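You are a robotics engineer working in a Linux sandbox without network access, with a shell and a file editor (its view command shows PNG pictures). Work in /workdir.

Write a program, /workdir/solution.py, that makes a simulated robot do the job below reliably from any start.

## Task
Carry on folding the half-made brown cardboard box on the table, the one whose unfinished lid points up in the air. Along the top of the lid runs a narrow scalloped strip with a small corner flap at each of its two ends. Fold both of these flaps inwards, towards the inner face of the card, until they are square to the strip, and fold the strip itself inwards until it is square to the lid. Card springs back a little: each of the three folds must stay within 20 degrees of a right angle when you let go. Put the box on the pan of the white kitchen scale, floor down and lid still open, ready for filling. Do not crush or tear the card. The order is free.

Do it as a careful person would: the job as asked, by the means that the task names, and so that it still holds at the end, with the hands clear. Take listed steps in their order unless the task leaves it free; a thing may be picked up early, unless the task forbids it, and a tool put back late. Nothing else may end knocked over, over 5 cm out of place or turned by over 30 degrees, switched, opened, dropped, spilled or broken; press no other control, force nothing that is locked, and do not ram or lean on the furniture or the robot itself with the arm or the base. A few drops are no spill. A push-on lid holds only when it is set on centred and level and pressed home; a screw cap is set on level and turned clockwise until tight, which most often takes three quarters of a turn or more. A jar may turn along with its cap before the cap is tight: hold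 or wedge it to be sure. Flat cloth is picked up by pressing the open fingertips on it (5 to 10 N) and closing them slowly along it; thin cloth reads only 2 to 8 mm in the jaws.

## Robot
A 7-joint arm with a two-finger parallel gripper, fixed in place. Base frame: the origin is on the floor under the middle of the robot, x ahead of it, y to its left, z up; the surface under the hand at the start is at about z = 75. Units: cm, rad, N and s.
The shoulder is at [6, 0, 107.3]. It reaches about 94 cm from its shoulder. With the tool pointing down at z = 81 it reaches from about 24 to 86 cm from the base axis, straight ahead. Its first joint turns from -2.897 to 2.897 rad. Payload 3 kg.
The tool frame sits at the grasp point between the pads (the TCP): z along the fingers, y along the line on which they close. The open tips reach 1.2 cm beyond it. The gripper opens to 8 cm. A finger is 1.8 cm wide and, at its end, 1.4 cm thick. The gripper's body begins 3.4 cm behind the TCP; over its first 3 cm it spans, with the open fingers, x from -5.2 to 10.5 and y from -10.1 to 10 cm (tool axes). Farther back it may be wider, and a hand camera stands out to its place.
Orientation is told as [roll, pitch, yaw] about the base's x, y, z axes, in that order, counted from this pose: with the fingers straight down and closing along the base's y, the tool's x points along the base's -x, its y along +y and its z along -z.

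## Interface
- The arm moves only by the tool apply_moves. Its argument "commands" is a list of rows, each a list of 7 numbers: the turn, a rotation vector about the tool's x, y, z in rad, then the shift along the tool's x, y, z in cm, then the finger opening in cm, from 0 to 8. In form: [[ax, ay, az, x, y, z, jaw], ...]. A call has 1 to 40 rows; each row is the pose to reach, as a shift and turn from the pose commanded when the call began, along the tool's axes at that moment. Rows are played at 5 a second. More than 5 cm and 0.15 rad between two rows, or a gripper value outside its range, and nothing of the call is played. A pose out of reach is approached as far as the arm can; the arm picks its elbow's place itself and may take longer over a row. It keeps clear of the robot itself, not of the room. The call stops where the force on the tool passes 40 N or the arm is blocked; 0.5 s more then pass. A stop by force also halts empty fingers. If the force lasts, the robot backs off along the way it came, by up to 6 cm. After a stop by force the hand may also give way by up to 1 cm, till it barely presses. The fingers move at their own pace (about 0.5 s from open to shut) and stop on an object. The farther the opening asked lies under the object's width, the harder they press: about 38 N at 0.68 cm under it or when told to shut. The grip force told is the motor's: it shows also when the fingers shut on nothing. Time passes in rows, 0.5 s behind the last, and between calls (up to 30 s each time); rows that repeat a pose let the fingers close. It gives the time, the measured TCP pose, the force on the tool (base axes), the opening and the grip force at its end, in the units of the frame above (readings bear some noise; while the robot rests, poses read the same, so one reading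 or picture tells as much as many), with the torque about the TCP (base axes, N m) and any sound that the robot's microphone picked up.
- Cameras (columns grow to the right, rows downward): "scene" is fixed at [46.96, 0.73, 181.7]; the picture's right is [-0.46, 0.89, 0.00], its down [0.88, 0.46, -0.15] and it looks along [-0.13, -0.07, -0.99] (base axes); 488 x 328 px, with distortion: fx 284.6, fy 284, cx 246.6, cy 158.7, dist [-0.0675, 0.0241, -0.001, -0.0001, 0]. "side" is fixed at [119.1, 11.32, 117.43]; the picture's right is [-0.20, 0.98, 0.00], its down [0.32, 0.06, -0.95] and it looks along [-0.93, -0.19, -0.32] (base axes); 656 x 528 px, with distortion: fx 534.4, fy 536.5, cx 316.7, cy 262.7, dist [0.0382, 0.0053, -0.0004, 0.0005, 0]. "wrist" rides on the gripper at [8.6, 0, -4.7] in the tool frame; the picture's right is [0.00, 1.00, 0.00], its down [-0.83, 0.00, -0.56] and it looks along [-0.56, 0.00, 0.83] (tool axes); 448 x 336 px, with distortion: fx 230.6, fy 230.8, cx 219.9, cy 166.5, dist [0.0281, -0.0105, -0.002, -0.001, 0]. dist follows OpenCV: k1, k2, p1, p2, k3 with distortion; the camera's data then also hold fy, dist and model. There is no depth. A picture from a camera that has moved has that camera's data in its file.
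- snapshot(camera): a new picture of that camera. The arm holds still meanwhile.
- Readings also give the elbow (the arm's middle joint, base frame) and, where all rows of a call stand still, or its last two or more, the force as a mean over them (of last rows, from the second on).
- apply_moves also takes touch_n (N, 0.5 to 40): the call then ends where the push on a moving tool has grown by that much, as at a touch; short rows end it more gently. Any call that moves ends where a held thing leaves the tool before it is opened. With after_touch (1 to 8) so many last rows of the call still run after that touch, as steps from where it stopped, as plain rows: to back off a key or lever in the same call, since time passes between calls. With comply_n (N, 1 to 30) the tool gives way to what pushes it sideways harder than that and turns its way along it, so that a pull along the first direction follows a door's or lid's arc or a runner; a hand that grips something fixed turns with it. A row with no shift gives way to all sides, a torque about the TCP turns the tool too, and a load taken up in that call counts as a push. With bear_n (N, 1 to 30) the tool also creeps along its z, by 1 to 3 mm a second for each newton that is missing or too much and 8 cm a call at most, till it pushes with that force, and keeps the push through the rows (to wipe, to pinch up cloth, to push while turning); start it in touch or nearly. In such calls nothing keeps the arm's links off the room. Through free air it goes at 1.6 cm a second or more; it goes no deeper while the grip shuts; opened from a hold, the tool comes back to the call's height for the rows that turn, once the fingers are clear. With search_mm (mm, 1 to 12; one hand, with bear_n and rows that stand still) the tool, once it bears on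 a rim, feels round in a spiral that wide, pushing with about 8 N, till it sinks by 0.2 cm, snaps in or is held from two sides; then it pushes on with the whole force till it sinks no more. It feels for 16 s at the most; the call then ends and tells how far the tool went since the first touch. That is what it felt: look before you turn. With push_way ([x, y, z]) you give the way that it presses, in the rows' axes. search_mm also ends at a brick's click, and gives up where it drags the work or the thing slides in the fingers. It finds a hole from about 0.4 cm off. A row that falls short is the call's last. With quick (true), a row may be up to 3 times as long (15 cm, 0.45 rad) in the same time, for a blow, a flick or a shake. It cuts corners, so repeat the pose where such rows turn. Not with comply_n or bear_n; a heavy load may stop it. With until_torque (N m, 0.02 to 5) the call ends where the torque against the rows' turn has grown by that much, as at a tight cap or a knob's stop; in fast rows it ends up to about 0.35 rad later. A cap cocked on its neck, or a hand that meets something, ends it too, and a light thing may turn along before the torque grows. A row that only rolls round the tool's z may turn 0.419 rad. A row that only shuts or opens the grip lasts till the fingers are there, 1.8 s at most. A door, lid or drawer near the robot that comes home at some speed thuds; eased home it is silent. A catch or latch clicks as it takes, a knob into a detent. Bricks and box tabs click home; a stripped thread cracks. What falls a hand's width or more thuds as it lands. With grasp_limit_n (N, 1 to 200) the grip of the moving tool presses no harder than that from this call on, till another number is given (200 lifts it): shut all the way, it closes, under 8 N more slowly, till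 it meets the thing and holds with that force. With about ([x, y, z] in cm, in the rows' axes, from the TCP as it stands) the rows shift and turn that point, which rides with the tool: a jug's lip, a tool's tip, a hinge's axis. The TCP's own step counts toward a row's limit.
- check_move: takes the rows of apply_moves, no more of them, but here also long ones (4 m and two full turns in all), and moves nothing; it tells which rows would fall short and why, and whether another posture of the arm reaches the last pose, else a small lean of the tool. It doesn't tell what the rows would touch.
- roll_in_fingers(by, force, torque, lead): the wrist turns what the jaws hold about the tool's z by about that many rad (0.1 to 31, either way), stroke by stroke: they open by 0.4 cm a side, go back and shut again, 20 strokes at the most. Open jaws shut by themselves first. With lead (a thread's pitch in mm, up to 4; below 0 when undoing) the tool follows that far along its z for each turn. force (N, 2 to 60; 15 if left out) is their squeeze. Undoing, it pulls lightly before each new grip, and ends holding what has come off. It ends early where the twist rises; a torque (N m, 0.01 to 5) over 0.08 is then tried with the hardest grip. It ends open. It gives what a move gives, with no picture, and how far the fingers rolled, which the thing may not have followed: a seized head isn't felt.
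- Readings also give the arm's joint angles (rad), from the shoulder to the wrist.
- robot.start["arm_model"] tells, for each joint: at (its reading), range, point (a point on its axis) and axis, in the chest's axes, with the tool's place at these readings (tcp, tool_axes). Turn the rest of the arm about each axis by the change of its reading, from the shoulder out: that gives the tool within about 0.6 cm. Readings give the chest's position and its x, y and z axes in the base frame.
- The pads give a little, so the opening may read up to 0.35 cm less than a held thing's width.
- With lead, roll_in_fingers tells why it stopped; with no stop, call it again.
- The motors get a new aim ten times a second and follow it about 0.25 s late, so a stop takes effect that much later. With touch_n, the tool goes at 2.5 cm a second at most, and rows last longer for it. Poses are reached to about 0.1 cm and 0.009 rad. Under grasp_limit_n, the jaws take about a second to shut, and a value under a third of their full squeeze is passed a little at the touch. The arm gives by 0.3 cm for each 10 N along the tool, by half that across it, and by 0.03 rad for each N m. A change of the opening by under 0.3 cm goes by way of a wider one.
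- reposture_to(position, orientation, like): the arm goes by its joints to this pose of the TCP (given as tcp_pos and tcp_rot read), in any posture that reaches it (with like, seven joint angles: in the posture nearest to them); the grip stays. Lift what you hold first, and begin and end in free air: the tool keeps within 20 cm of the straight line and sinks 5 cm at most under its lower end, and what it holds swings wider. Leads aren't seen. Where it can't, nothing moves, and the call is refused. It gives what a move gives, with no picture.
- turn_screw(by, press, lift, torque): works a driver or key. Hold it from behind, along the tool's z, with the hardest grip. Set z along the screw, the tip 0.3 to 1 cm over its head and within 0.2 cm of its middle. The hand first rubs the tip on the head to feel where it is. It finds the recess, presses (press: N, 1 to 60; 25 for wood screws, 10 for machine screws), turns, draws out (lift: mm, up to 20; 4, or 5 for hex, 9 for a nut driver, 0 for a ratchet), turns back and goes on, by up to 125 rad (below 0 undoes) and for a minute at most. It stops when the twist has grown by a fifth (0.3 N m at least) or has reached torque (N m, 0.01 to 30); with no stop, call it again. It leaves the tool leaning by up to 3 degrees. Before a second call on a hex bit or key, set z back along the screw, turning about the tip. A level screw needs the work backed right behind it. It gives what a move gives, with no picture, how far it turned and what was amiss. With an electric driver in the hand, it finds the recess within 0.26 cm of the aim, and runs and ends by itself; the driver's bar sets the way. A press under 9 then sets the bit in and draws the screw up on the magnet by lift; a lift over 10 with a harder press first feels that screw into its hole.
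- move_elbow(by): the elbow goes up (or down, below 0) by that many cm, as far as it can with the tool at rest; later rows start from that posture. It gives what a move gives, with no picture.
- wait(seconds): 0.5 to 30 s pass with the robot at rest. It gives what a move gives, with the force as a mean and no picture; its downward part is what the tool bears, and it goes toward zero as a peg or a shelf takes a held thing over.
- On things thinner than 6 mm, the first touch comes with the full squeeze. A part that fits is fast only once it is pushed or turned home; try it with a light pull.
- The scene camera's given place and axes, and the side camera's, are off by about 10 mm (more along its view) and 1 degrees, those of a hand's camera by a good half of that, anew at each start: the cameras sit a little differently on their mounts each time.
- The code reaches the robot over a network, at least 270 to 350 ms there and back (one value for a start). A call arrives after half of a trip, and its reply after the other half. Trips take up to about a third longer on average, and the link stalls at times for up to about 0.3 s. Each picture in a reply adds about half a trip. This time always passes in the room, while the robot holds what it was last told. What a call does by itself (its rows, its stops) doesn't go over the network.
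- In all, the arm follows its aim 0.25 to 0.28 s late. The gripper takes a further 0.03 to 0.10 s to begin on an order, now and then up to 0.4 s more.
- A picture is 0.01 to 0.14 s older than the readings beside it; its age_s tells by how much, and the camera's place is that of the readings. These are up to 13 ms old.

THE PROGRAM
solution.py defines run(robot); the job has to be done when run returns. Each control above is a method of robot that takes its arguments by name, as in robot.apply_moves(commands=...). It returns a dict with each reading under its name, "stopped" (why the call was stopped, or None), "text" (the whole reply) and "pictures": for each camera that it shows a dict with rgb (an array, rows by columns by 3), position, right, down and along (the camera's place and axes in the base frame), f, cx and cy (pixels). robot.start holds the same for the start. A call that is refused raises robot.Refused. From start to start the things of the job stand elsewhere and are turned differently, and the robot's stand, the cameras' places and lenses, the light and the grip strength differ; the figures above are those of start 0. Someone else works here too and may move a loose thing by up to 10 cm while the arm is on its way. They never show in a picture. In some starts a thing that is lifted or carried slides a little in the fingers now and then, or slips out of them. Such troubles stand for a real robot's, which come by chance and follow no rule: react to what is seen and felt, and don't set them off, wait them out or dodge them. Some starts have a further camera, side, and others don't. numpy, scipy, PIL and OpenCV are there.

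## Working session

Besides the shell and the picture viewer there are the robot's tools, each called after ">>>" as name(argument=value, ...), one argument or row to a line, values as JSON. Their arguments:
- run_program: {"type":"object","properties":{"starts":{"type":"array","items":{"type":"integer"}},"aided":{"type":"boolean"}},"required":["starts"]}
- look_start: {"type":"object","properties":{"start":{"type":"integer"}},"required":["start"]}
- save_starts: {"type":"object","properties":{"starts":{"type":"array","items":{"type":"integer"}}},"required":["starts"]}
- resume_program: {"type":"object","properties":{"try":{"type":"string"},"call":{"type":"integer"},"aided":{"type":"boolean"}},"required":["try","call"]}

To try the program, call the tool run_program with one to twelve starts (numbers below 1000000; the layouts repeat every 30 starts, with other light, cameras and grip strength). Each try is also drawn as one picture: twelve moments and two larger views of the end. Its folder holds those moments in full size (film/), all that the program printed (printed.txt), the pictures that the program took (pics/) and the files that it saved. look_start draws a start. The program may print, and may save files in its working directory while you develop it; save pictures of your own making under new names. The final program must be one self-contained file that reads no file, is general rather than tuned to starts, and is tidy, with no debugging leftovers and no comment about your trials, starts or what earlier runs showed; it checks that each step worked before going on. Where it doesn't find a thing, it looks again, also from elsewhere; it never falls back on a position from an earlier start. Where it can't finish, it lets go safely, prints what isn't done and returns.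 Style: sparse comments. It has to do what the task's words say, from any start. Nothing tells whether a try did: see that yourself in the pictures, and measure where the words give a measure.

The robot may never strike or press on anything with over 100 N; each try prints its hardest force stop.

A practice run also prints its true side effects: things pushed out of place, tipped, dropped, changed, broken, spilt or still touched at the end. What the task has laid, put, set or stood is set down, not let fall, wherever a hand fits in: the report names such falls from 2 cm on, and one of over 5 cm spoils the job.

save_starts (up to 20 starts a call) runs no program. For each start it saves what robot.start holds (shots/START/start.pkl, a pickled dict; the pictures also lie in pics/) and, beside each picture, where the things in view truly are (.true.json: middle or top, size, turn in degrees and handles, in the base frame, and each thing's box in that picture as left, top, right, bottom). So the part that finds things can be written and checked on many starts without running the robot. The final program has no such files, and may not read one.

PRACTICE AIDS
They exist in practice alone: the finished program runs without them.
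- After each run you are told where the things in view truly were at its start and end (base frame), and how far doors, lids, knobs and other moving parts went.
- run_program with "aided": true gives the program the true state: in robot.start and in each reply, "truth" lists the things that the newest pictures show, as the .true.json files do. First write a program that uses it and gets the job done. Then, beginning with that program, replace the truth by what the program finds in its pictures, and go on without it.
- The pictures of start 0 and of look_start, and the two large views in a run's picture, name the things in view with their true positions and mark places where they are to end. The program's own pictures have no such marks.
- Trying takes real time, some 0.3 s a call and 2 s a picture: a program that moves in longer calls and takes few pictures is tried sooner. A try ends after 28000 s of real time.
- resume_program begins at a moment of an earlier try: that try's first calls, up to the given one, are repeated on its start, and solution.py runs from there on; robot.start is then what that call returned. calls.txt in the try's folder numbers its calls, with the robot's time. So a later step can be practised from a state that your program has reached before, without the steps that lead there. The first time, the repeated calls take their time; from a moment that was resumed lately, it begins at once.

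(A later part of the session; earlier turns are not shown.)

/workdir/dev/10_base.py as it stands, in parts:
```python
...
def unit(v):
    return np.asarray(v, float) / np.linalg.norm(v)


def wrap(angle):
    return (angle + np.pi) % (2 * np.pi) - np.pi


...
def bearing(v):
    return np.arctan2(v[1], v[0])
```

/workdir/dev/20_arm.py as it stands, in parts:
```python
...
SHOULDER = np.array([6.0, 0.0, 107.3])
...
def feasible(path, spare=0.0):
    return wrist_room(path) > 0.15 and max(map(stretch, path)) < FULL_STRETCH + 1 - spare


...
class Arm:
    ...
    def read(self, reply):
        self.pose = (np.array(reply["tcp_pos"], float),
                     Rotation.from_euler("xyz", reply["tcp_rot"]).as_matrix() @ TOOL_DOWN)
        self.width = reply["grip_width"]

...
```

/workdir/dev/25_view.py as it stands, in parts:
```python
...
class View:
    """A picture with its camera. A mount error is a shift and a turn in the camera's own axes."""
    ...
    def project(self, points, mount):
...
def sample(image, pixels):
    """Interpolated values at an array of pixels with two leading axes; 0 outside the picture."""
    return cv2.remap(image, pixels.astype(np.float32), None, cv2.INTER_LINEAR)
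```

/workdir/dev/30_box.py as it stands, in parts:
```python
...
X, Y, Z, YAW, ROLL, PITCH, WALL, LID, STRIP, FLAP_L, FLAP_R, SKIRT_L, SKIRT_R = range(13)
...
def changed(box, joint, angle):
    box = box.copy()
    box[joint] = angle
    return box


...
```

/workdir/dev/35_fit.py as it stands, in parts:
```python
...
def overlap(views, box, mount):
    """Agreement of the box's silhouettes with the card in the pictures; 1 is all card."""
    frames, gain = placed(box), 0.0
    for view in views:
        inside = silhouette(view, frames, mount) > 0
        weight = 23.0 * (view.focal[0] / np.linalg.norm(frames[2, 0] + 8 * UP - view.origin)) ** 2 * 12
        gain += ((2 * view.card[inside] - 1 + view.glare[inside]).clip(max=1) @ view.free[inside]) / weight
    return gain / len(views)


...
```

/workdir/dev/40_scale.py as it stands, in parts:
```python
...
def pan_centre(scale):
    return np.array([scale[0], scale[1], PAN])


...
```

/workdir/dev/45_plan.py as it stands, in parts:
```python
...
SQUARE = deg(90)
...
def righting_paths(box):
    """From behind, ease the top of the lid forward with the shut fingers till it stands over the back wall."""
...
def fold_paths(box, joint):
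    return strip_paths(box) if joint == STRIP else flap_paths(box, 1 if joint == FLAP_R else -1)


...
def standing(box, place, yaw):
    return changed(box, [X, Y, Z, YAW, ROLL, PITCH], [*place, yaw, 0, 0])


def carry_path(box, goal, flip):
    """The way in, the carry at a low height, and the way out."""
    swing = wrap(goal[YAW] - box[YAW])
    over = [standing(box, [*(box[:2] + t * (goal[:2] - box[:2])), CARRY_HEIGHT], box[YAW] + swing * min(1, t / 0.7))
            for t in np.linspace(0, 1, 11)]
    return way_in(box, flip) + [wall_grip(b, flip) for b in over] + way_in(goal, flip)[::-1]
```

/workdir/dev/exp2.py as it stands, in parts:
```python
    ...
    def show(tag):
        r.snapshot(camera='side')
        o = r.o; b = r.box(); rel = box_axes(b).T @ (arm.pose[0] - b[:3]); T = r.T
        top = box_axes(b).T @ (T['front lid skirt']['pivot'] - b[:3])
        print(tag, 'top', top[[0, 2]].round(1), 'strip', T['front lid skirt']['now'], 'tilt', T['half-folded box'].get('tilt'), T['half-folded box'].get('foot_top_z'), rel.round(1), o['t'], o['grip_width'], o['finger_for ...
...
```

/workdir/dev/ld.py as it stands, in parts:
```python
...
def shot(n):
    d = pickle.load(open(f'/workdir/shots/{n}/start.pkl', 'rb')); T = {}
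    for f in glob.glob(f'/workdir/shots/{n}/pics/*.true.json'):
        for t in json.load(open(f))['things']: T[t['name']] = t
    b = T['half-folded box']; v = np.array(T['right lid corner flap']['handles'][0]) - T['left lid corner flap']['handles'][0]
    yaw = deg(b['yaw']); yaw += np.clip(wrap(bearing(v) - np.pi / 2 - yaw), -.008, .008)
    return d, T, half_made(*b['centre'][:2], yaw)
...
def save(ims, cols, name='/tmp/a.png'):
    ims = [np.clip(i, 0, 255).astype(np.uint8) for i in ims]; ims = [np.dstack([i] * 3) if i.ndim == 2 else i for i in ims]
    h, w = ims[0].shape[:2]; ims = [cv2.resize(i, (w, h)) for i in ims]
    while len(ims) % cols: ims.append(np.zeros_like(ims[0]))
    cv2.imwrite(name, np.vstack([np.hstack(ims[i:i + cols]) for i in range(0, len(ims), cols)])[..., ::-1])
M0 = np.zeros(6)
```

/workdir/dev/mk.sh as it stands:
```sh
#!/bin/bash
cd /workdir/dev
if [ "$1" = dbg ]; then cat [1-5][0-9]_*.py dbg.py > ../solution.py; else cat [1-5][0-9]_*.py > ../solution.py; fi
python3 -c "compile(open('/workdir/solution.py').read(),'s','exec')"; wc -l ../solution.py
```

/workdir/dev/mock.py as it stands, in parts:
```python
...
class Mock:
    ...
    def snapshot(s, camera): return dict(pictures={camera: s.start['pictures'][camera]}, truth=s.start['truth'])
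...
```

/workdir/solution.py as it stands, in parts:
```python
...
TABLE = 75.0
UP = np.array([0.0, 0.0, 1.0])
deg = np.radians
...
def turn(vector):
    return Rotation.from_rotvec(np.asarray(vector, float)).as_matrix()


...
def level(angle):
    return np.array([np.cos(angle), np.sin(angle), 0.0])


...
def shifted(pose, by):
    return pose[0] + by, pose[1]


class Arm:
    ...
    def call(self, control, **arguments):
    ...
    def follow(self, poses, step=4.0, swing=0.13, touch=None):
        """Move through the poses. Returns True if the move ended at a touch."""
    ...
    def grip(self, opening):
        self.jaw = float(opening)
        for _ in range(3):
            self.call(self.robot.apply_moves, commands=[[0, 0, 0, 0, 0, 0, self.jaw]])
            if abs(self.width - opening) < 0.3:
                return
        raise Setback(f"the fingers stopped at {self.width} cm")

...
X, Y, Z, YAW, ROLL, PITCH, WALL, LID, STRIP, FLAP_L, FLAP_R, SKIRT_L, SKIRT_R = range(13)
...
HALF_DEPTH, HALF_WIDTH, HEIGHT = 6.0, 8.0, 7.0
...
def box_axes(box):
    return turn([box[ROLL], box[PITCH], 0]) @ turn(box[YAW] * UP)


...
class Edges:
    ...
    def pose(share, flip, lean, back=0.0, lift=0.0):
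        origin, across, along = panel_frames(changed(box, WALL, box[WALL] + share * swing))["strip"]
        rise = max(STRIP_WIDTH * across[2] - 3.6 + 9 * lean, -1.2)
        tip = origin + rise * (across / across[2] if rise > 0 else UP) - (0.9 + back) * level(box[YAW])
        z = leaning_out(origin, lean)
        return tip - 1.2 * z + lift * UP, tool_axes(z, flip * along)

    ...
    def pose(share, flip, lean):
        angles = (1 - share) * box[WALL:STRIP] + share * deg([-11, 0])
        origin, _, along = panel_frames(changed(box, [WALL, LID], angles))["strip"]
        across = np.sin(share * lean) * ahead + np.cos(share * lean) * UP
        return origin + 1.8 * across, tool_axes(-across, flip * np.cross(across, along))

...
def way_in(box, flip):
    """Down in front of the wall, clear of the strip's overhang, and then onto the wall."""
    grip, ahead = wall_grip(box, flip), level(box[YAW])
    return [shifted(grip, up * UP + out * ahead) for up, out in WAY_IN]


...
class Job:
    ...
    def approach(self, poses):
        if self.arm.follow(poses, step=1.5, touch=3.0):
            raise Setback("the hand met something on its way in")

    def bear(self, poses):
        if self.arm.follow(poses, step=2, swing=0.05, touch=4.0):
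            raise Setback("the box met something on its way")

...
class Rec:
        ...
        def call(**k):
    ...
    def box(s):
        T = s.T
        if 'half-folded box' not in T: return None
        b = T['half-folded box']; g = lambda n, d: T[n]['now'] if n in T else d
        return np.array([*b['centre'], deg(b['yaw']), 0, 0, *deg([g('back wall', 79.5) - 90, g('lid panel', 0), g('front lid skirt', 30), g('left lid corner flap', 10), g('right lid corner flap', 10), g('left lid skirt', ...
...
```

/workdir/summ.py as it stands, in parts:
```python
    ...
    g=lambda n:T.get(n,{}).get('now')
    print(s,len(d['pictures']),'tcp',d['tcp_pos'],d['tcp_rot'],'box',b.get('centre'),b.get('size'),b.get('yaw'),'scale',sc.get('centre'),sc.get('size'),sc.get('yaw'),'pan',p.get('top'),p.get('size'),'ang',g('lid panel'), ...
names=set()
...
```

>>> resume_program(
  try="060_start31",
  call=89,
  aided=true,
)

```text
start 31: the program ran to its end; ended at 232 s after 38 calls; force stops 0; side effects: none; picture: runs/063_start31/film.png
truly, at the start (base frame, cm): right lid corner flap middle [61.2, 16.8, 95.9], turned to 10.0 degrees (shut 90.0, open 0.0); left lid corner flap middle [40.5, 17.3, 95.9], turned to 10.0 degrees (shut 90.0, open 0.0); front lid skirt middle [50.8, 17.4, 96.0], turned to 30.0 degrees (shut 90.0, open 0.0); half-folded box middle [50.6, 8.6, 75.0], turned -91.0 degrees; kitchen scale pan top [47.7, 54.8, 76.8], turned -45.0 degrees; lid left locking tongue middle [40.2, 18.1, 92.2], turned to -0.0 degrees (shut 11.0, open 0.0); left lid skirt middle [40.3, 17.2, 87.5], turned to -0.0 degrees (shut 90.0, open 0.0); lid panel middle [50.8, 17.0, 88.0], turned to -0.0 degrees (shut 90.0, open 0.0); lid right locking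 tongue middle [61.5, 17.6, 92.2], turned to -0.0 degrees (shut 11.0, open 0.0); right lid skirt middle [61.3, 16.7, 87.5], turned to -0.0 degrees (shut 90.0, open 0.0); back left locking tongue middle [42.7, 12.3, 79.4], turned to 0.0 degrees (shut 25.0, open 0.0); back left corner flap middle [43.0, 12.8, 78.8], turned to 93.0 degrees (shut 90.0, open 0.0); kitchen scale tare button middle [44.2, 43.6, 76.9], slid to -0.0 (shut 0.0, open 0.2); back wall middle [50.8, 15.3, 78.5], turned to 79.5 degrees (shut 90.0, open 0.0)
truly, at the end (base frame, cm): right lid corner flap middle [58.8, 14.5, 92.3], turned to 89.8 degrees (shut 90.0, open 0.0); left lid corner flap middle [42.4, 14.3, 92.3], turned to 89.4 degrees (shut 90.0, open 0.0); front lid skirt middle [50.6, 14.8, 94.5], turned to 81.9 degrees (shut 90.0, open 0.0); half-folded box middle [50.6, 8.9, 75.0], turned -90.0 degrees; kitchen scale pan top [47.7, 54.8, 76.8], turned -45.0 degrees; front wall middle [50.7, 2.9, 78.5], turned to 90.0 degrees (shut 90.0, open 0.0); front left locking tongue middle [43.2, 5.3, 79.6], turned to 25.0 degrees (shut 25.0, open 0.0); front right locking tongue middle [58.1, 5.4, 79.6], turned to 25.0 degrees (shut 25.0, open 0.0); front left corner flap middle [42.8, 5.8, 78.5], turned to 90.0 degrees (shut 90.0, open 0.0); front right corner flap middle [58.5, 5.9, 78.5], turned to 90.0 degrees (shut 90.0, open 0.0); left wall middle [42.6, 8.8, 78.3], turned to 90.0 degrees (shut 90.0, open 0.0); right wall middle [58.6, 8.9, 78.3], turned to 90.0 degrees (shut 90.0, open 0.0); back right locking tongue middle [58.6, 12.4, 79.4], turned to 0.0 degrees (shut 25.0, open 0.0); back left corner flap middle [42.9, 13.1, 78.9], turned to 93.0 degrees (shut 90.0, open 0.0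); back right corner flap middle [58.3, 13.2, 78.9], turned to 93.0 degrees (shut 90.0, open 0.0); back wall middle [50.6, 15.8, 78.4], turned to 75.6 degrees (shut 90.0, open 0.0)
truly, parts that move: right lid corner flap turns from 90 (shut) to 0 (open) degrees: 10 at the start, 10 to 90.2 on the way, 89.8 at the end; left lid corner flap turns from 90 (shut) to 0 (open) degrees: 10 at the start, 10 to 89.5 on the way, 89.4 at the end; front lid skirt turns from 90 (shut) to 0 (open) degrees: 30 at the start, 30 to 83.9 on the way, 81.9 at the end; lid left locking tongue turns from 11 (shut) to 0 (open) degrees: -0 at the start, -0 to -0 on the way, -0 at the end; left lid skirt turns from 90 (shut) to 0 (open) degrees: -0 at the start, -0 to -0 on the way, -0 at the end; lid panel turns from 90 (shut) to 0 (open) degrees: -0 at the start, -0 to 17.4 on the way, 14.9 at the end; lid right locking tongue turns from 11 (shut) to 0 (open) degrees: -0 at the start, -0 to -0 on the way, -0 at the end; right lid skirt turns from 90 (shut) to 0 (open) degrees: -0 at the start, -0 to -0 on the way, 0 at the end
pinch 1.8 top [-6.5 19.1] strip 83.4 tilt 0 [75.0, 75.2] [6.  0.  3.9] 197.6 0.07 32.4
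up top [-6.6 19.1] strip 83.2 tilt 0 [76.8, 77.0] [6. 0. 4.] 200.3 0.07 31.7
0.45 top [-6.6 19.1] strip 83.9 tilt 0 [75.0, 75.1] [6.1 0.  5.8] 202.3 0.53 0.1
shut top [-6.9 19.1] strip 83.4 tilt 0 [75.0, 75.1] [6.  0.  5.7] 204.2 0.06 31.8
  down 10 80.84
down top [-6.9 19.1] strip 83.2 tilt 0 [75.0, 75.1] [5.9 0.  5.8] 207.3 3.98 0.1
pinch 0.9 top [-6.9 19.1] strip 83.0 tilt 0 [75.0, 75.2] [6. 0. 5.] 210.2 0.05 31.8
up top [-6.8 19.1] strip 82.8 tilt 1 [76.6, 77.0] [ 6.1 -0.   5. ] 212.7 0.05 32.1
0.45 top [-6.9 19.1] strip 82.9 tilt 0 [75.0, 75.1] [ 6.2 -0.   6.8] 214.8 0.53 0.0
shut top [-6.9 19.1] strip 82.7 tilt 0 [75.0, 75.2] [ 6.1 -0.   6.7] 216.4 0.0 30.5
  down 22 81.75
down top [-7.  19.2] strip 82.6 tilt 0 [75.0, 75.1] [ 6.1 -0.   6.7] 219.3 4.03 0.1
pinch 0 top [-7.  19.1] strip 82.6 tilt 0 [75.0, 75.1] [ 6.  -0.1  5.8] 222.2 0.06 31.4
up top [-6.9 19.2] strip 82.4 tilt 1 [76.8, 77.1] [ 6.1 -0.   5.8] 224.9 0.06 31.6
0.45 top [-7.8 19.1] strip 82.0 tilt 0 [75.0, 75.1] [ 6.1 -0.1  7.8] 226.9 0.53 0.0
shut top [-8.  19.1] strip 82.0 tilt 0 [75.0, 75.1] [ 6.  -0.1  7.8] 228.7 0.01 30.1
  down 34 82.78
down top [-8.  19.1] strip 81.9 tilt 0 [75.0, 75.1] [ 6.  -0.1  7.8] 231.7 4.01 0.1
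```

```bash
cd /workdir/dev && ./mk.sh dbg; cat exp2.py >> ../solution.py; cat >> ../solution.py <<'E'
def EXPERIMENT(j, r, arm, carry, show):
    arm.jaw = 8.0
    flip = np.sign(arm.pose[1][:,1] @ level(j.box[YAW]))
    j.approach(way_in(j.box, flip)[2:])
    p = shifted(arm.pose, -1.9 * UP)
    for k in range(3):
        arm.jaw = 4.0; arm.follow([p], step=.5)
        arm.grip(0); show('pinch')
        arm.follow([shifted(p, 3.3 * UP)], step=0.5); show('up')
        for q in (10, 0):
            j.bear([shifted(p, 3.3 * UP + [0, q, 0])]); show(q)
        arm.follow([shifted(p, 1 * UP)], step=.4, touch=2.5)
        arm.follow([shifted(p, -1 * UP)], step=.12, touch=2.5); arm.grip(4); show('down')
E
```

```text
1179 ../solution.py
```

>>> resume_program(
  try="060_start31",
  call=88,
  aided=true,
)

```text
start 31: the program crashed; ended at 205 s after 9 calls; force stops 0; side effects: half box front is still touched; picture: runs/064_start31/film.png
truly, at the start (base frame, cm): right lid corner flap middle [61.2, 16.8, 95.9], turned to 10.0 degrees (shut 90.0, open 0.0); left lid corner flap middle [40.5, 17.3, 95.9], turned to 10.0 degrees (shut 90.0, open 0.0); front lid skirt middle [50.8, 17.4, 96.0], turned to 30.0 degrees (shut 90.0, open 0.0); half-folded box middle [50.6, 8.6, 75.0], turned -91.0 degrees; kitchen scale pan top [47.7, 54.8, 76.8], turned -45.0 degrees; lid left locking tongue middle [40.2, 18.1, 92.2], turned to -0.0 degrees (shut 11.0, open 0.0); left lid skirt middle [40.3, 17.2, 87.5], turned to -0.0 degrees (shut 90.0, open 0.0); lid panel middle [50.8, 17.0, 88.0], turned to -0.0 degrees (shut 90.0, open 0.0); lid right locking tongue middle [61.5, 17.6, 92.2], turned to -0.0 degrees (shut 11.0, open 0.0); right lid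 skirt middle [61.3, 16.7, 87.5], turned to -0.0 degrees (shut 90.0, open 0.0); back left locking tongue middle [42.7, 12.3, 79.4], turned to 0.0 degrees (shut 25.0, open 0.0); back left corner flap middle [43.0, 12.8, 78.8], turned to 93.0 degrees (shut 90.0, open 0.0); kitchen scale tare button middle [44.2, 43.6, 76.9], slid to -0.0 (shut 0.0, open 0.2); back wall middle [50.8, 15.3, 78.5], turned to 79.5 degrees (shut 90.0, open 0.0)
truly, at the end (base frame, cm): right lid corner flap middle [58.3, 38.8, 77.3], turned to 90.0 degrees (shut 90.0, open 0.0); left lid corner flap middle [41.9, 38.6, 77.4], turned to 89.5 degrees (shut 90.0, open 0.0); front lid skirt middle [50.1, 40.9, 77.2], turned to 87.1 degrees (shut 90.0, open 0.0); half-folded box middle [50.4, 16.3, 78.3], turned -89.0 degrees; kitchen scale pan top [47.7, 55.0, 76.8], turned -45.0 degrees; front wall middle [50.5, 10.3, 81.7], turned to 90.0 degrees (shut 90.0, open 0.0); front right locking tongue middle [58.0, 12.9, 82.8], turned to 25.0 degrees (shut 25.0, open 0.0); front right corner flap middle [58.3, 13.3, 81.7], turned to 90.0 degrees (shut 90.0, open 0.0); front left corner flap middle [42.7, 13.1, 81.8], turned to 90.0 degrees (shut 90.0, open 0.0); right wall middle [58.5, 16.4, 81.6], turned to 90.0 degrees (shut 90.0, open 0.0); left wall middle [42.5, 16.2, 81.6], turned to 90.0 degrees (shut 90.0, open 0.0); back right locking tongue middle [58.4, 19.9, 82.7], turned to -0.0 degrees (shut 25.0, open 0.0); back left locking tongue middle [42.4, 19.7, 82.8], turned to 0.0 degrees (shut 25.0, open 0.0); back wall middle [50.3, 25.4, 76.7], turned to -29.3 degrees (shut 90.0, open 0.0); back right corner flap middle [58.0, 26.6, 79.1], turned to 93.0 degrees (shut 90.0, open 0.0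); back left corner flap middle [42.6, 26.4, 79.2], turned to 93.0 degrees (shut 90.0, open 0.0)
truly, parts that move: right lid corner flap turns from 90 (shut) to 0 (open) degrees: 10 at the start, 9.9 to 90.9 on the way, 90 at the end; left lid corner flap turns from 90 (shut) to 0 (open) degrees: 10 at the start, 10 to 90 on the way, 89.5 at the end; front lid skirt turns from 90 (shut) to 0 (open) degrees: 30 at the start, 28 to 91.2 on the way, 87.1 at the end; lid left locking tongue turns from 11 (shut) to 0 (open) degrees: -0 at the start, -0 to -0 on the way, 0 at the end; left lid skirt turns from 90 (shut) to 0 (open) degrees: -0 at the start, -0 to -0 on the way, -0 at the end; lid panel turns from 90 (shut) to 0 (open) degrees: -0 at the start, -0 to 23.4 on the way, 2.9 at the end; lid right locking tongue turns from 11 (shut) to 0 (open) degrees: -0 at the start, -0 to -0 on the way, 0 at the end; right lid skirt turns from 90 (shut) to 0 (open) degrees: -0 at the start, -0 to -0 on the way, -0 at the end
pinch top [-6.4 19.2] strip 83.7 tilt 1 [75.0, 75.2] [6.1 0.  3.9] 197.7 0.05 31.5
up top [-25.2   1.6] strip 72.6 tilt 1 [78.0, 78.2] [6.  0.1 4. ] 200.4 0.05 31.8
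Traceback (most recent call last):
  File "solution.py", line 1194, in run
    EXPERIMENT(j, r, arm, carry, show)
    ~~~~~~~~~~^^^^^^^^^^^^^^^^^^^^^^^^
  File "solution.py", line 1205, in EXPERIMENT
    j.bear([shifted(p, 3.3 * UP + [0, q, 0])]); show(q)
    ~~~~~~^^^^^^^^^^^^^^^^^^^^^^^^^^^^^^^^^^^^
  File "solution.py", line 938, in bear
    raise Setback("the box met something on its way")
<run_path>.Setback: the box met something on its way
```

```bash
cd /workdir/dev && cat > expT.py <<'E'
def EXPERIMENT(j, r, arm, carry, show):
    arm.jaw = 8.0
    flip = np.sign(arm.pose[1][:,1] @ level(j.box[YAW]))
    j.approach(way_in(j.box, flip)[(1 if arm.pose[0][2] > TABLE + 12 else 2):])
    p = shifted(arm.pose, -DEPTH * UP); ex, ey, ez = box_axes(j.box).T
    foot = j.box[:3] + HALF_DEPTH * ex
    def tipped(a, by=0): 
        Q = turn(a * ey); return foot + Q @ (p[0] - foot) + by, Q @ p[1]
    for k, T in enumerate(TILTS):
        arm.jaw = 4.0; arm.follow([p], step=.5)
        arm.grip(0); show('pinch')
        arm.follow([tipped(a) for a in np.linspace(0, deg(T), 10)[1:]]); show('tipped')
        arm.follow([tipped(deg(T), 3.3 * UP)], step=0.5); show('up')
        if r.T['front lid skirt']['pivot'][2] < 85: return
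        for q in (10, 0):
            j.bear([tipped(deg(T), 3.3 * UP + [0, q, 0])]); show(q)
        arm.follow([tipped(deg(T), 1 * UP)], step=.4, touch=2.5)
        arm.follow([tipped(deg(T), -.5 * UP)], step=.12, touch=2.5); dz = (arm.pose[0] - tipped(deg(T))[0])[2] + .05
        arm.follow([tipped(a, dz * UP) for a in np.linspace(deg(T), 0, 12)[1:]])
        arm.grip(4); show('down')
E
./mk.sh dbg; cat exp2.py expT.py >> ../solution.py; echo "DEPTH=1.3; TILTS=[18,18]" >> ../solution.py
```

```text
1179 ../solution.py
```

>>> resume_program(
  try="060_start31",
  call=87,
  aided=true,
)

```text
start 31: the program ran to its end; ended at 253 s after 35 calls; force stops 0; side effects: none; picture: runs/065_start31/film.png
truly, at the start (base frame, cm): right lid corner flap middle [61.2, 16.8, 95.9], turned to 10.0 degrees (shut 90.0, open 0.0); left lid corner flap middle [40.5, 17.3, 95.9], turned to 10.0 degrees (shut 90.0, open 0.0); front lid skirt middle [50.8, 17.4, 96.0], turned to 30.0 degrees (shut 90.0, open 0.0); half-folded box middle [50.6, 8.6, 75.0], turned -91.0 degrees; kitchen scale pan top [47.7, 54.8, 76.8], turned -45.0 degrees; lid left locking tongue middle [40.2, 18.1, 92.2], turned to -0.0 degrees (shut 11.0, open 0.0); left lid skirt middle [40.3, 17.2, 87.5], turned to -0.0 degrees (shut 90.0, open 0.0); lid panel middle [50.8, 17.0, 88.0], turned to -0.0 degrees (shut 90.0, open 0.0); lid right locking tongue middle [61.5, 17.6, 92.2], turned to -0.0 degrees (shut 11.0, open 0.0); right lid skirt middle [61.3, 16.7, 87.5], turned to -0.0 degrees (shut 90.0, open 0.0); back left locking tongue middle [42.7, 12.3, 79.4], turned to 0.0 degrees (shut 25.0, open 0.0); back left corner flap middle [43.0, 12.8, 78.8], turned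 to 93.0 degrees (shut 90.0, open 0.0); kitchen scale tare button middle [44.2, 43.6, 76.9], slid to -0.0 (shut 0.0, open 0.2); back wall middle [50.8, 15.3, 78.5], turned to 79.5 degrees (shut 90.0, open 0.0)
truly, at the end (base frame, cm): right lid corner flap middle [58.9, 10.6, 92.0], turned to 89.7 degrees (shut 90.0, open 0.0); front lid skirt middle [50.7, 10.7, 94.2], turned to 76.5 degrees (shut 90.0, open 0.0); half-folded box middle [50.7, 8.9, 75.0], turned -90.0 degrees; kitchen scale pan top [47.7, 54.8, 76.8], turned -45.0 degrees; front wall middle [50.7, 2.9, 78.5], turned to 90.0 degrees (shut 90.0, open 0.0); front right locking tongue middle [58.1, 5.5, 79.6], turned to 25.0 degrees (shut 25.0, open 0.0); front left corner flap middle [42.9, 5.8, 78.5], turned to 90.0 degrees (shut 90.0, open 0.0); front right corner flap middle [58.5, 5.9, 78.5], turned to 89.9 degrees (shut 90.0, open 0.0); left wall middle [42.7, 8.9, 78.3], turned to 90.0 degrees (shut 90.0, open 0.0); right wall middle [58.7, 9.0, 78.3], turned to 90.0 degrees (shut 90.0, open 0.0); back left corner flap middle [43.0, 12.4, 78.5], turned to 93.0 degrees (shut 90.0, open 0.0); back wall middle [50.6, 15.1, 78.5], turned to 87.4 degrees (shut 90.0, open 0.0); back right corner flap middle [58.3, 12.4, 78.5], turned to 93.0 degrees (shut 90.0, open 0.0); back right locking tongue middle [58.6, 12.5, 79.4], turned to -0.0 degrees (shut 25.0, open 0.0); lid panel middle [50.6, 14.0, 88.1], turned to 13.7 degrees (shut 90.0, open 0.0); left lid skirt middle [40.1, 14.1, 87.6], turned to 0.3 degrees (shut 90.0, open 0.0)
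truly, parts that move: right lid corner flap turns from 90 (shut) to 0 (open) degrees: 10 at the start, 9.9 to 90.9 on the way, 89.7 at the end; left lid corner flap turns from 90 (shut) to 0 (open) degrees: 10 at the start, 10 to 90 on the way, 89.4 at the end; front lid skirt turns from 90 (shut) to 0 (open) degrees: 30 at the start, 28 to 91.2 on the way, 76.5 at the end; lid left locking tongue turns from 11 (shut) to 0 (open) degrees: -0 at the start, -0 to -0 on the way, 0 at the end; left lid skirt turns from 90 (shut) to 0 (open) degrees: -0 at the start, -0 to 0.3 on the way, 0.3 at the end; lid panel turns from 90 (shut) to 0 (open) degrees: -0 at the start, -0 to 23.4 on the way, 13.7 at the end; lid right locking tongue turns from 11 (shut) to 0 (open) degrees: -0 at the start, -0 to -0 on the way, 0 at the end; right lid skirt turns from 90 (shut) to 0 (open) degrees: -0 at the start, -0 to -0 on the way, -0 at the end
pinch top [-6.5 19.2] strip 83.5 tilt 1 [75.0, 75.3] [6.  0.1 4.5] 196.8 0.05 31.5
tipped top [ 2.6 19.1] strip 80.5 tilt 18 [75.0, 79.0] [7.1 0.1 2.4] 199.9 0.05 32.2
up top [ 3. 19.] strip 74.2 tilt 18 [78.1, 82.1] [7.2 0.1 2.5] 202.7 0.05 32.7
10 top [ 2.9 19.1] strip 74.5 tilt 18 [78.2, 82.1] [7.1 0.1 2.6] 208.0 0.05 32.2
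0 top [ 3. 19.] strip 74.7 tilt 19 [78.1, 82.2] [ 7.2 -0.   2.4] 213.4 0.05 31.7
down top [-4.  19.1] strip 75.2 tilt 0 [75.0, 75.1] [6.  0.1 4.7] 222.8 3.98 0.2
pinch top [-4.2 19.1] strip 75.3 tilt 0 [75.0, 75.2] [ 6.  -0.2  4.5] 225.6 0.05 31.4
tipped top [ 3. 19.] strip 75.8 tilt 19 [75.0, 79.0] [ 7.1 -0.1  2.3] 228.7 0.05 31.8
up top [ 2.9 19. ] strip 75.9 tilt 18 [78.3, 82.2] [ 7.1 -0.1  2.3] 231.4 0.05 31.3
10 top [ 2.9 19. ] strip 76.0 tilt 18 [78.4, 82.3] [ 7.1 -0.2  2.3] 236.8 0.05 32.7
0 top [ 2.9 19. ] strip 76.1 tilt 18 [78.4, 82.3] [ 7.1 -0.1  2.3] 242.2 0.05 32.1
down top [-4.  19.1] strip 76.5 tilt 0 [75.0, 75.1] [ 6.  -0.1  4.7] 252.3 3.96 0.0
```

```bash
cd /workdir/dev && cat > t22.py <<'E'
exec(open('ld.py').read())
ims=[]
for n in range(30):
    d,T,b=shot(n); p=T.get('kitchen scale pan'); s=np.array([*p['top'][:2],deg(p['yaw']-90)])
    rel=lambda xy,yaw: (np.hypot(*(np.array(xy)-SHOULDER[:2])), np.degrees(bearing(np.array(xy)-SHOULDER[:2])), np.degrees(wrap(yaw-bearing(np.array(xy)-SHOULDER[:2]))))
    bb=changed(b,WALL,deg(-5))
    f=[sum(feasible(q) for q in fold_paths(bb,j)) for j in (FLAP_R,FLAP_L,STRIP)]+[sum(feasible(q) for q in righting_paths(b))]
    c=[sum(feasible(carry_path(b,standing(b,pan_centre(s),s[2]+k*SQUARE),fl)) for fl in (1,-1)) for k in range(4)]
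    print(n,'box r %.0f b %.0f yaw %.0f'%rel(b[:2],b[3]),' scale r %.0f b %.0f yaw %.0f'%rel(s[:2],s[2]),'dist %.0f'%np.linalg.norm(b[:2]-s[:2]),f,c, d['chest position'] if 'chest position' in d else '')
    v=View(d['pictures']['scene']); g=np.stack(np.meshgrid(np.linspace(-75,75,300),np.linspace(-50,50,200)),-1)
    c0=(b[:2]+s[:2])/2; e=unit(np.append(s[:2]-b[:2],0)); f_=np.cross(-UP,e)
    pts=np.append(c0,75)+0.62*(g[...,:1]*e+g[...,1:]*f_)
    ims.append(cv2.resize(sample(v.rgb,v.project(pts,M0)),(258,172)))
save(ims,5)
E
python3 t22.py
```

```text
0 box r 37 b -25 yaw -25  scale r 60 b 10 yaw 170 dist 37 [np.int64(3), np.int64(6), np.int64(4), np.int64(4)] [np.int64(1), np.int64(1), np.int64(1), np.int64(1)] [-0.01, -0.01, 107.3]
1 box r 45 b 11 yaw -102  scale r 69 b 53 yaw 172 dist 46 [np.int64(3), np.int64(3), np.int64(4), np.int64(2)] [np.int64(2), np.int64(2), np.int64(0), np.int64(1)] [-0.0, 0.01, 107.3]
2 box r 58 b -26 yaw 102  scale r 70 b 12 yaw 168 dist 44 [np.int64(6), np.int64(3), np.int64(4), np.int64(4)] [np.int64(1), np.int64(1), np.int64(0), np.int64(2)] [-0.0, 0.02, 107.3]
3 box r 48 b 27 yaw 180  scale r 62 b 54 yaw 171 dist 29 [np.int64(3), np.int64(6), np.int64(4), np.int64(4)] [np.int64(2), np.int64(2), np.int64(1), np.int64(1)] [0.0, -0.0, 107.3]
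4 box r 54 b 21 yaw 76  scale r 68 b 61 yaw 164 dist 45 [np.int64(3), np.int64(3), np.int64(4), np.int64(4)] [np.int64(1), np.int64(1), np.int64(2), np.int64(2)] [-0.0, 0.02, 107.3]
5 box r 40 b 43 yaw 96  scale r 67 b 57 yaw 168 dist 29 [np.int64(6), np.int64(3), np.int64(4), np.int64(4)] [np.int64(1), np.int64(1), np.int64(2), np.int64(2)] [-0.01, -0.0, 107.29]
6 box r 72 b 48 yaw -29  scale r 77 b 76 yaw -166 dist 36 [np.int64(1), np.int64(6), np.int64(4), np.int64(4)] [np.int64(0), np.int64(0), np.int64(0), np.int64(0)] [0.01, 0.01, 107.31]
7 box r 41 b 38 yaw -34  scale r 68 b 53 yaw 172 dist 30 [np.int64(3), np.int64(6), np.int64(4), np.int64(4)] [np.int64(1), np.int64(1), np.int64(0), np.int64(1)] [-0.0, 0.0, 107.29]
8 box r 64 b 36 yaw 54  scale r 67 b 82 yaw -172 dist 52 [np.int64(3), np.int64(2), np.int64(2), np.int64(2)] [np.int64(1), np.int64(1), np.int64(2), np.int64(2)] [-0.01, -0.0, 107.3]
9 box r 40 b 21 yaw -137  scale r 66 b 57 yaw 168 dist 42 [np.int64(3), np.int64(3), np.int64(2), np.int64(2)] [np.int64(2), np.int64(2), np.int64(1), np.int64(1)] [0.0, 0.0, 107.32]
10 box r 38 b 42 yaw 19  scale r 56 b 65 yaw 160 dist 26 [np.int64(3), np.int64(3), np.int64(2), np.int64(2)] [np.int64(1), np.int64(1), np.int64(2), np.int64(2)] [0.01, 0.01, 107.32]
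11 box r 54 b 25 yaw 102  scale r 63 b 53 yaw 172 dist 30 [np.int64(6), np.int64(3), np.int64(4), np.int64(4)] [np.int64(1), np.int64(1), np.int64(2), np.int64(2)] [0.0, 0.0, 107.29]
12 box r 57 b 31 yaw 79  scale r 56 b 65 yaw 160 dist 33 [np.int64(3), np.int64(3), np.int64(4), np.int64(4)] [np.int64(1), np.int64(1), np.int64(2), np.int64(2)] [0.01, 0.0, 107.3]
13 box r 46 b 27 yaw -11  scale r 56 b 65 yaw 160 dist 34 [np.int64(3), np.int64(6), np.int64(4), np.int64(4)] [np.int64(0), np.int64(1), np.int64(2), np.int64(2)] [-0.01, -0.0, 107.3]
14 box r 38 b 54 yaw 74  scale r 64 b 58 yaw 167 dist 26 [np.int64(3), np.int64(3), np.int64(4), np.int64(4)] [np.int64(1), np.int64(1), np.int64(2), np.int64(2)] [0.0, -0.0, 107.32]
15 box r 56 b 42 yaw 10  scale r 70 b 61 yaw 164 dist 25 [np.int64(3), np.int64(3), np.int64(4), np.int64(4)] [np.int64(1), np.int64(1), np.int64(0), np.int64(2)] [0.0, 0.01, 107.32]
16 box r 38 b 49 yaw -126  scale r 74 b 59 yaw 166 dist 37 [np.int64(3), np.int64(3), np.int64(2), np.int64(2)] [np.int64(2), np.int64(2), np.int64(0), np.int64(1)] [-0.01, -0.01, 107.32]
17 box r 55 b 17 yaw 7  scale r 56 b 54 yaw 171 dist 36 [np.int64(3), np.int64(3), np.int64(4), np.int64(4)] [np.int64(1), np.int64(1), np.int64(2), np.int64(2)] [-0.01, 0.02, 107.29]
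18 box r 57 b 22 yaw 15  scale r 66 b 57 yaw 168 dist 38 [np.int64(3), np.int64(3), np.int64(4), np.int64(4)] [np.int64(1), np.int64(1), np.int64(2), np.int64(2)] [-0.01, -0.01, 107.31]
19 box r 49 b -52 yaw 62  scale r 62 b 9 yaw 171 dist 58 [np.int64(3), np.int64(3), np.int64(2), np.int64(3)] [np.int64(1), np.int64(1), np.int64(2), np.int64(2)] [-0.0, -0.01, 107.3]
20 box r 58 b 27 yaw 3  scale r 75 b 61 yaw 164 dist 42 [np.int64(3), np.int64(3), np.int64(4), np.int64(4)] [np.int64(1), np.int64(1), np.int64(0), np.int64(2)] [-0.0, 0.02, 107.31]
21 box r 44 b 38 yaw -114  scale r 61 b 59 yaw 166 dist 25 [np.int64(3), np.int64(3), np.int64(2), np.int64(2)] [np.int64(2), np.int64(2), np.int64(1), np.int64(1)] [-0.01, 0.02, 107.29]
22 box r 47 b 32 yaw 74  scale r 56 b 60 yaw 165 dist 26 [np.int64(3), np.int64(3), np.int64(4), np.int64(4)] [np.int64(1), np.int64(1), np.int64(2), np.int64(2)] [-0.0, 0.01, 107.3]
23 box r 58 b 11 yaw -76  scale r 64 b 53 yaw 172 dist 44 [np.int64(6), np.int64(3), np.int64(4), np.int64(4)] [np.int64(1), np.int64(1), np.int64(1), np.int64(0)] [-0.0, 0.01, 107.31]
24 box r 43 b 15 yaw -39  scale r 70 b 63 yaw 162 dist 52 [np.int64(3), np.int64(5), np.int64(4), np.int64(4)] [np.int64(0), np.int64(1), np.int64(0), np.int64(1)] [0.0, 0.0, 107.31]
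25 box r 46 b 54 yaw -154  scale r 75 b 63 yaw 162 dist 31 [np.int64(3), np.int64(3), np.int64(2), np.int64(2)] [np.int64(1), np.int64(2), np.int64(0), np.int64(0)] [0.01, 0.01, 107.29]
26 box r 63 b 20 yaw 106  scale r 69 b 57 yaw 168 dist 42 [np.int64(6), np.int64(3), np.int64(4), np.int64(4)] [np.int64(1), np.int64(1), np.int64(0), np.int64(2)] [0.01, 0.0, 107.29]
27 box r 43 b 21 yaw 135  scale r 53 b 61 yaw 164 dist 34 [np.int64(3), np.int64(3), np.int64(4), np.int64(4)] [np.int64(1), np.int64(1), np.int64(1), np.int64(1)] [0.0, 0.0, 107.32]
28 box r 53 b 14 yaw 24  scale r 60 b 59 yaw 166 dist 43 [np.int64(3), np.int64(3), np.int64(2), np.int64(2)] [np.int64(1), np.int64(1), np.int64(2), np.int64(2)] [0.0, -0.0, 107.3]
29 box r 48 b 53 yaw -27  scale r 73 b 56 yaw 169 dist 25 [np.int64(3), np.int64(6), np.int64(4), np.int64(4)] [np.int64(1), np.int64(1), np.int64(0), np.int64(1)] [-0.01, 0.01, 107.3]
```

View /tmp/a.png

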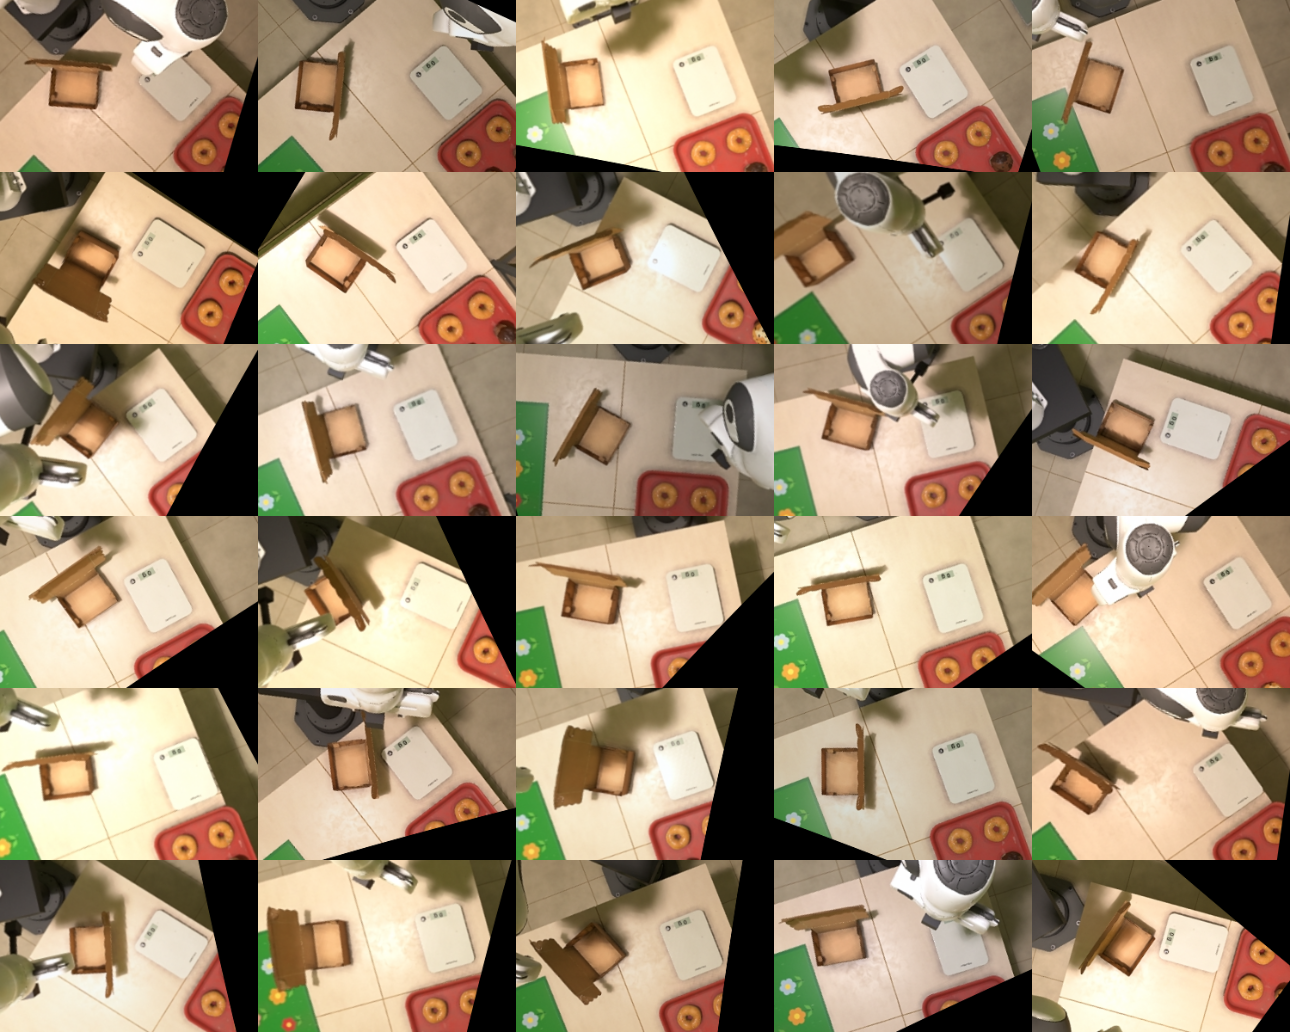

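```bash
cd /workdir/dev && cut -c1-200 ../runs/060_start36/printed.txt; python3 - <<'E'
exec(open('ld.py').read())
fs=sorted(glob.glob('/workdir/runs/065_start31/pics/*side.png'))
ims=[cv2.resize(cv2.imread(f)[150:480,0:330,::-1],(495,495)) for f in (fs[0],fs[1],fs[5])]
d,T,b=shot(6)
ims.append(cv2.resize(d['pictures']['scene']['rgb'],(495,495)))
save(ims,4)
E
```

```text
S 6 -10 -1 29 10 9  m 0.82
S 21 -5 3 30 10 12  m 0.87
S 27 -5 4 28 10 12  m 0.84
  pinch 38 0.03
Looking again, as the fingers shut on nothing.
S 48 -6 4 28 10 12  m 0.87
  pinch 55 0.06
S 66 -5 1 29 89 12  m 0.88
  scale 72 None
S 78 -5 2 29 89 12  m 0.87
Not done: folding the right corner flap square.
Not done: folding the strip square.
Not done: putting the box on the scale's pan.
```

View /tmp/a.png

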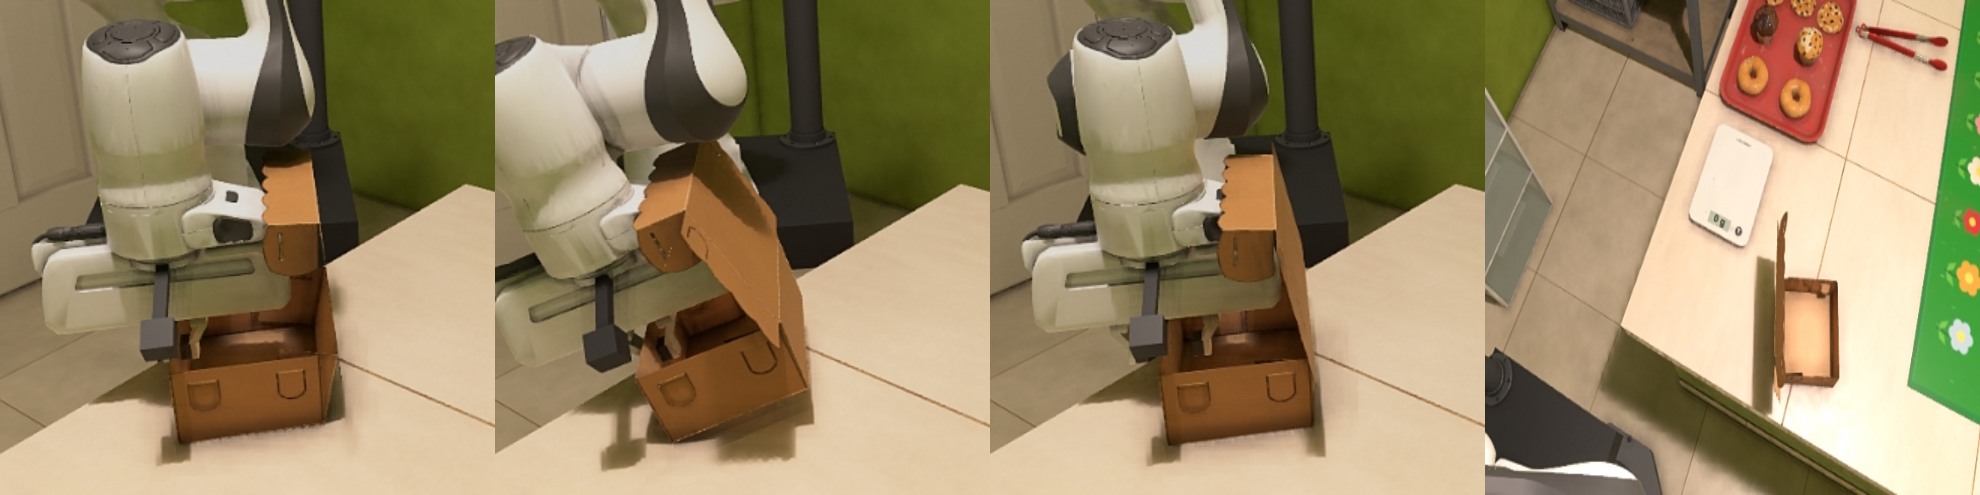

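```bash
cd /workdir/dev && cat > expU.py <<'E'
def EXPERIMENT(j, r, arm, carry, show):
    arm.jaw = 8.0
    flip = np.sign(arm.pose[1][:,1] @ level(j.box[YAW]))
    p0 = arm.pose; ex, ey, ez = box_axes(j.box).T
    for DEPTH, T, H in TRIALS:
        r.snapshot(camera='side'); b = r.box(); b[YAW] = j.box[YAW]
        foot = b[:3] + HALF_DEPTH * ex; p = (foot + (6 - DEPTH) * UP, p0[1])
        def tipped(a, by=0): 
            Q = turn(a * ey); return foot + Q @ (p[0] - foot) + by, Q @ p[1]
        arm.jaw = 6.0; arm.follow([p], step=.5)
        arm.grip(0); show('pinch %s %s %s' % (DEPTH, T, H))
        arm.follow([tipped(a) for a in np.linspace(0, deg(T), 10)[1:]])
        arm.follow([tipped(deg(T), H * UP)], step=0.5); show('up')
        arm.jaw = .45; arm.call(r.apply_moves, commands=[[0,0,0,0,0,0,.45]]); show('slack')
        arm.grip(0); show('shut')
        if r.T['front lid skirt']['pivot'][2] < 85: return
        arm.grip(6); show('open')
        arm.follow([(arm.pose[0], p0[1])])
E
./mk.sh dbg; cat exp2.py expU.py >> ../solution.py; echo "TRIALS=[(.4,14,2.7),(.4,14,2.7),(.4,0,2.7)]" >> ../solution.py
```

```text
1179 ../solution.py
```

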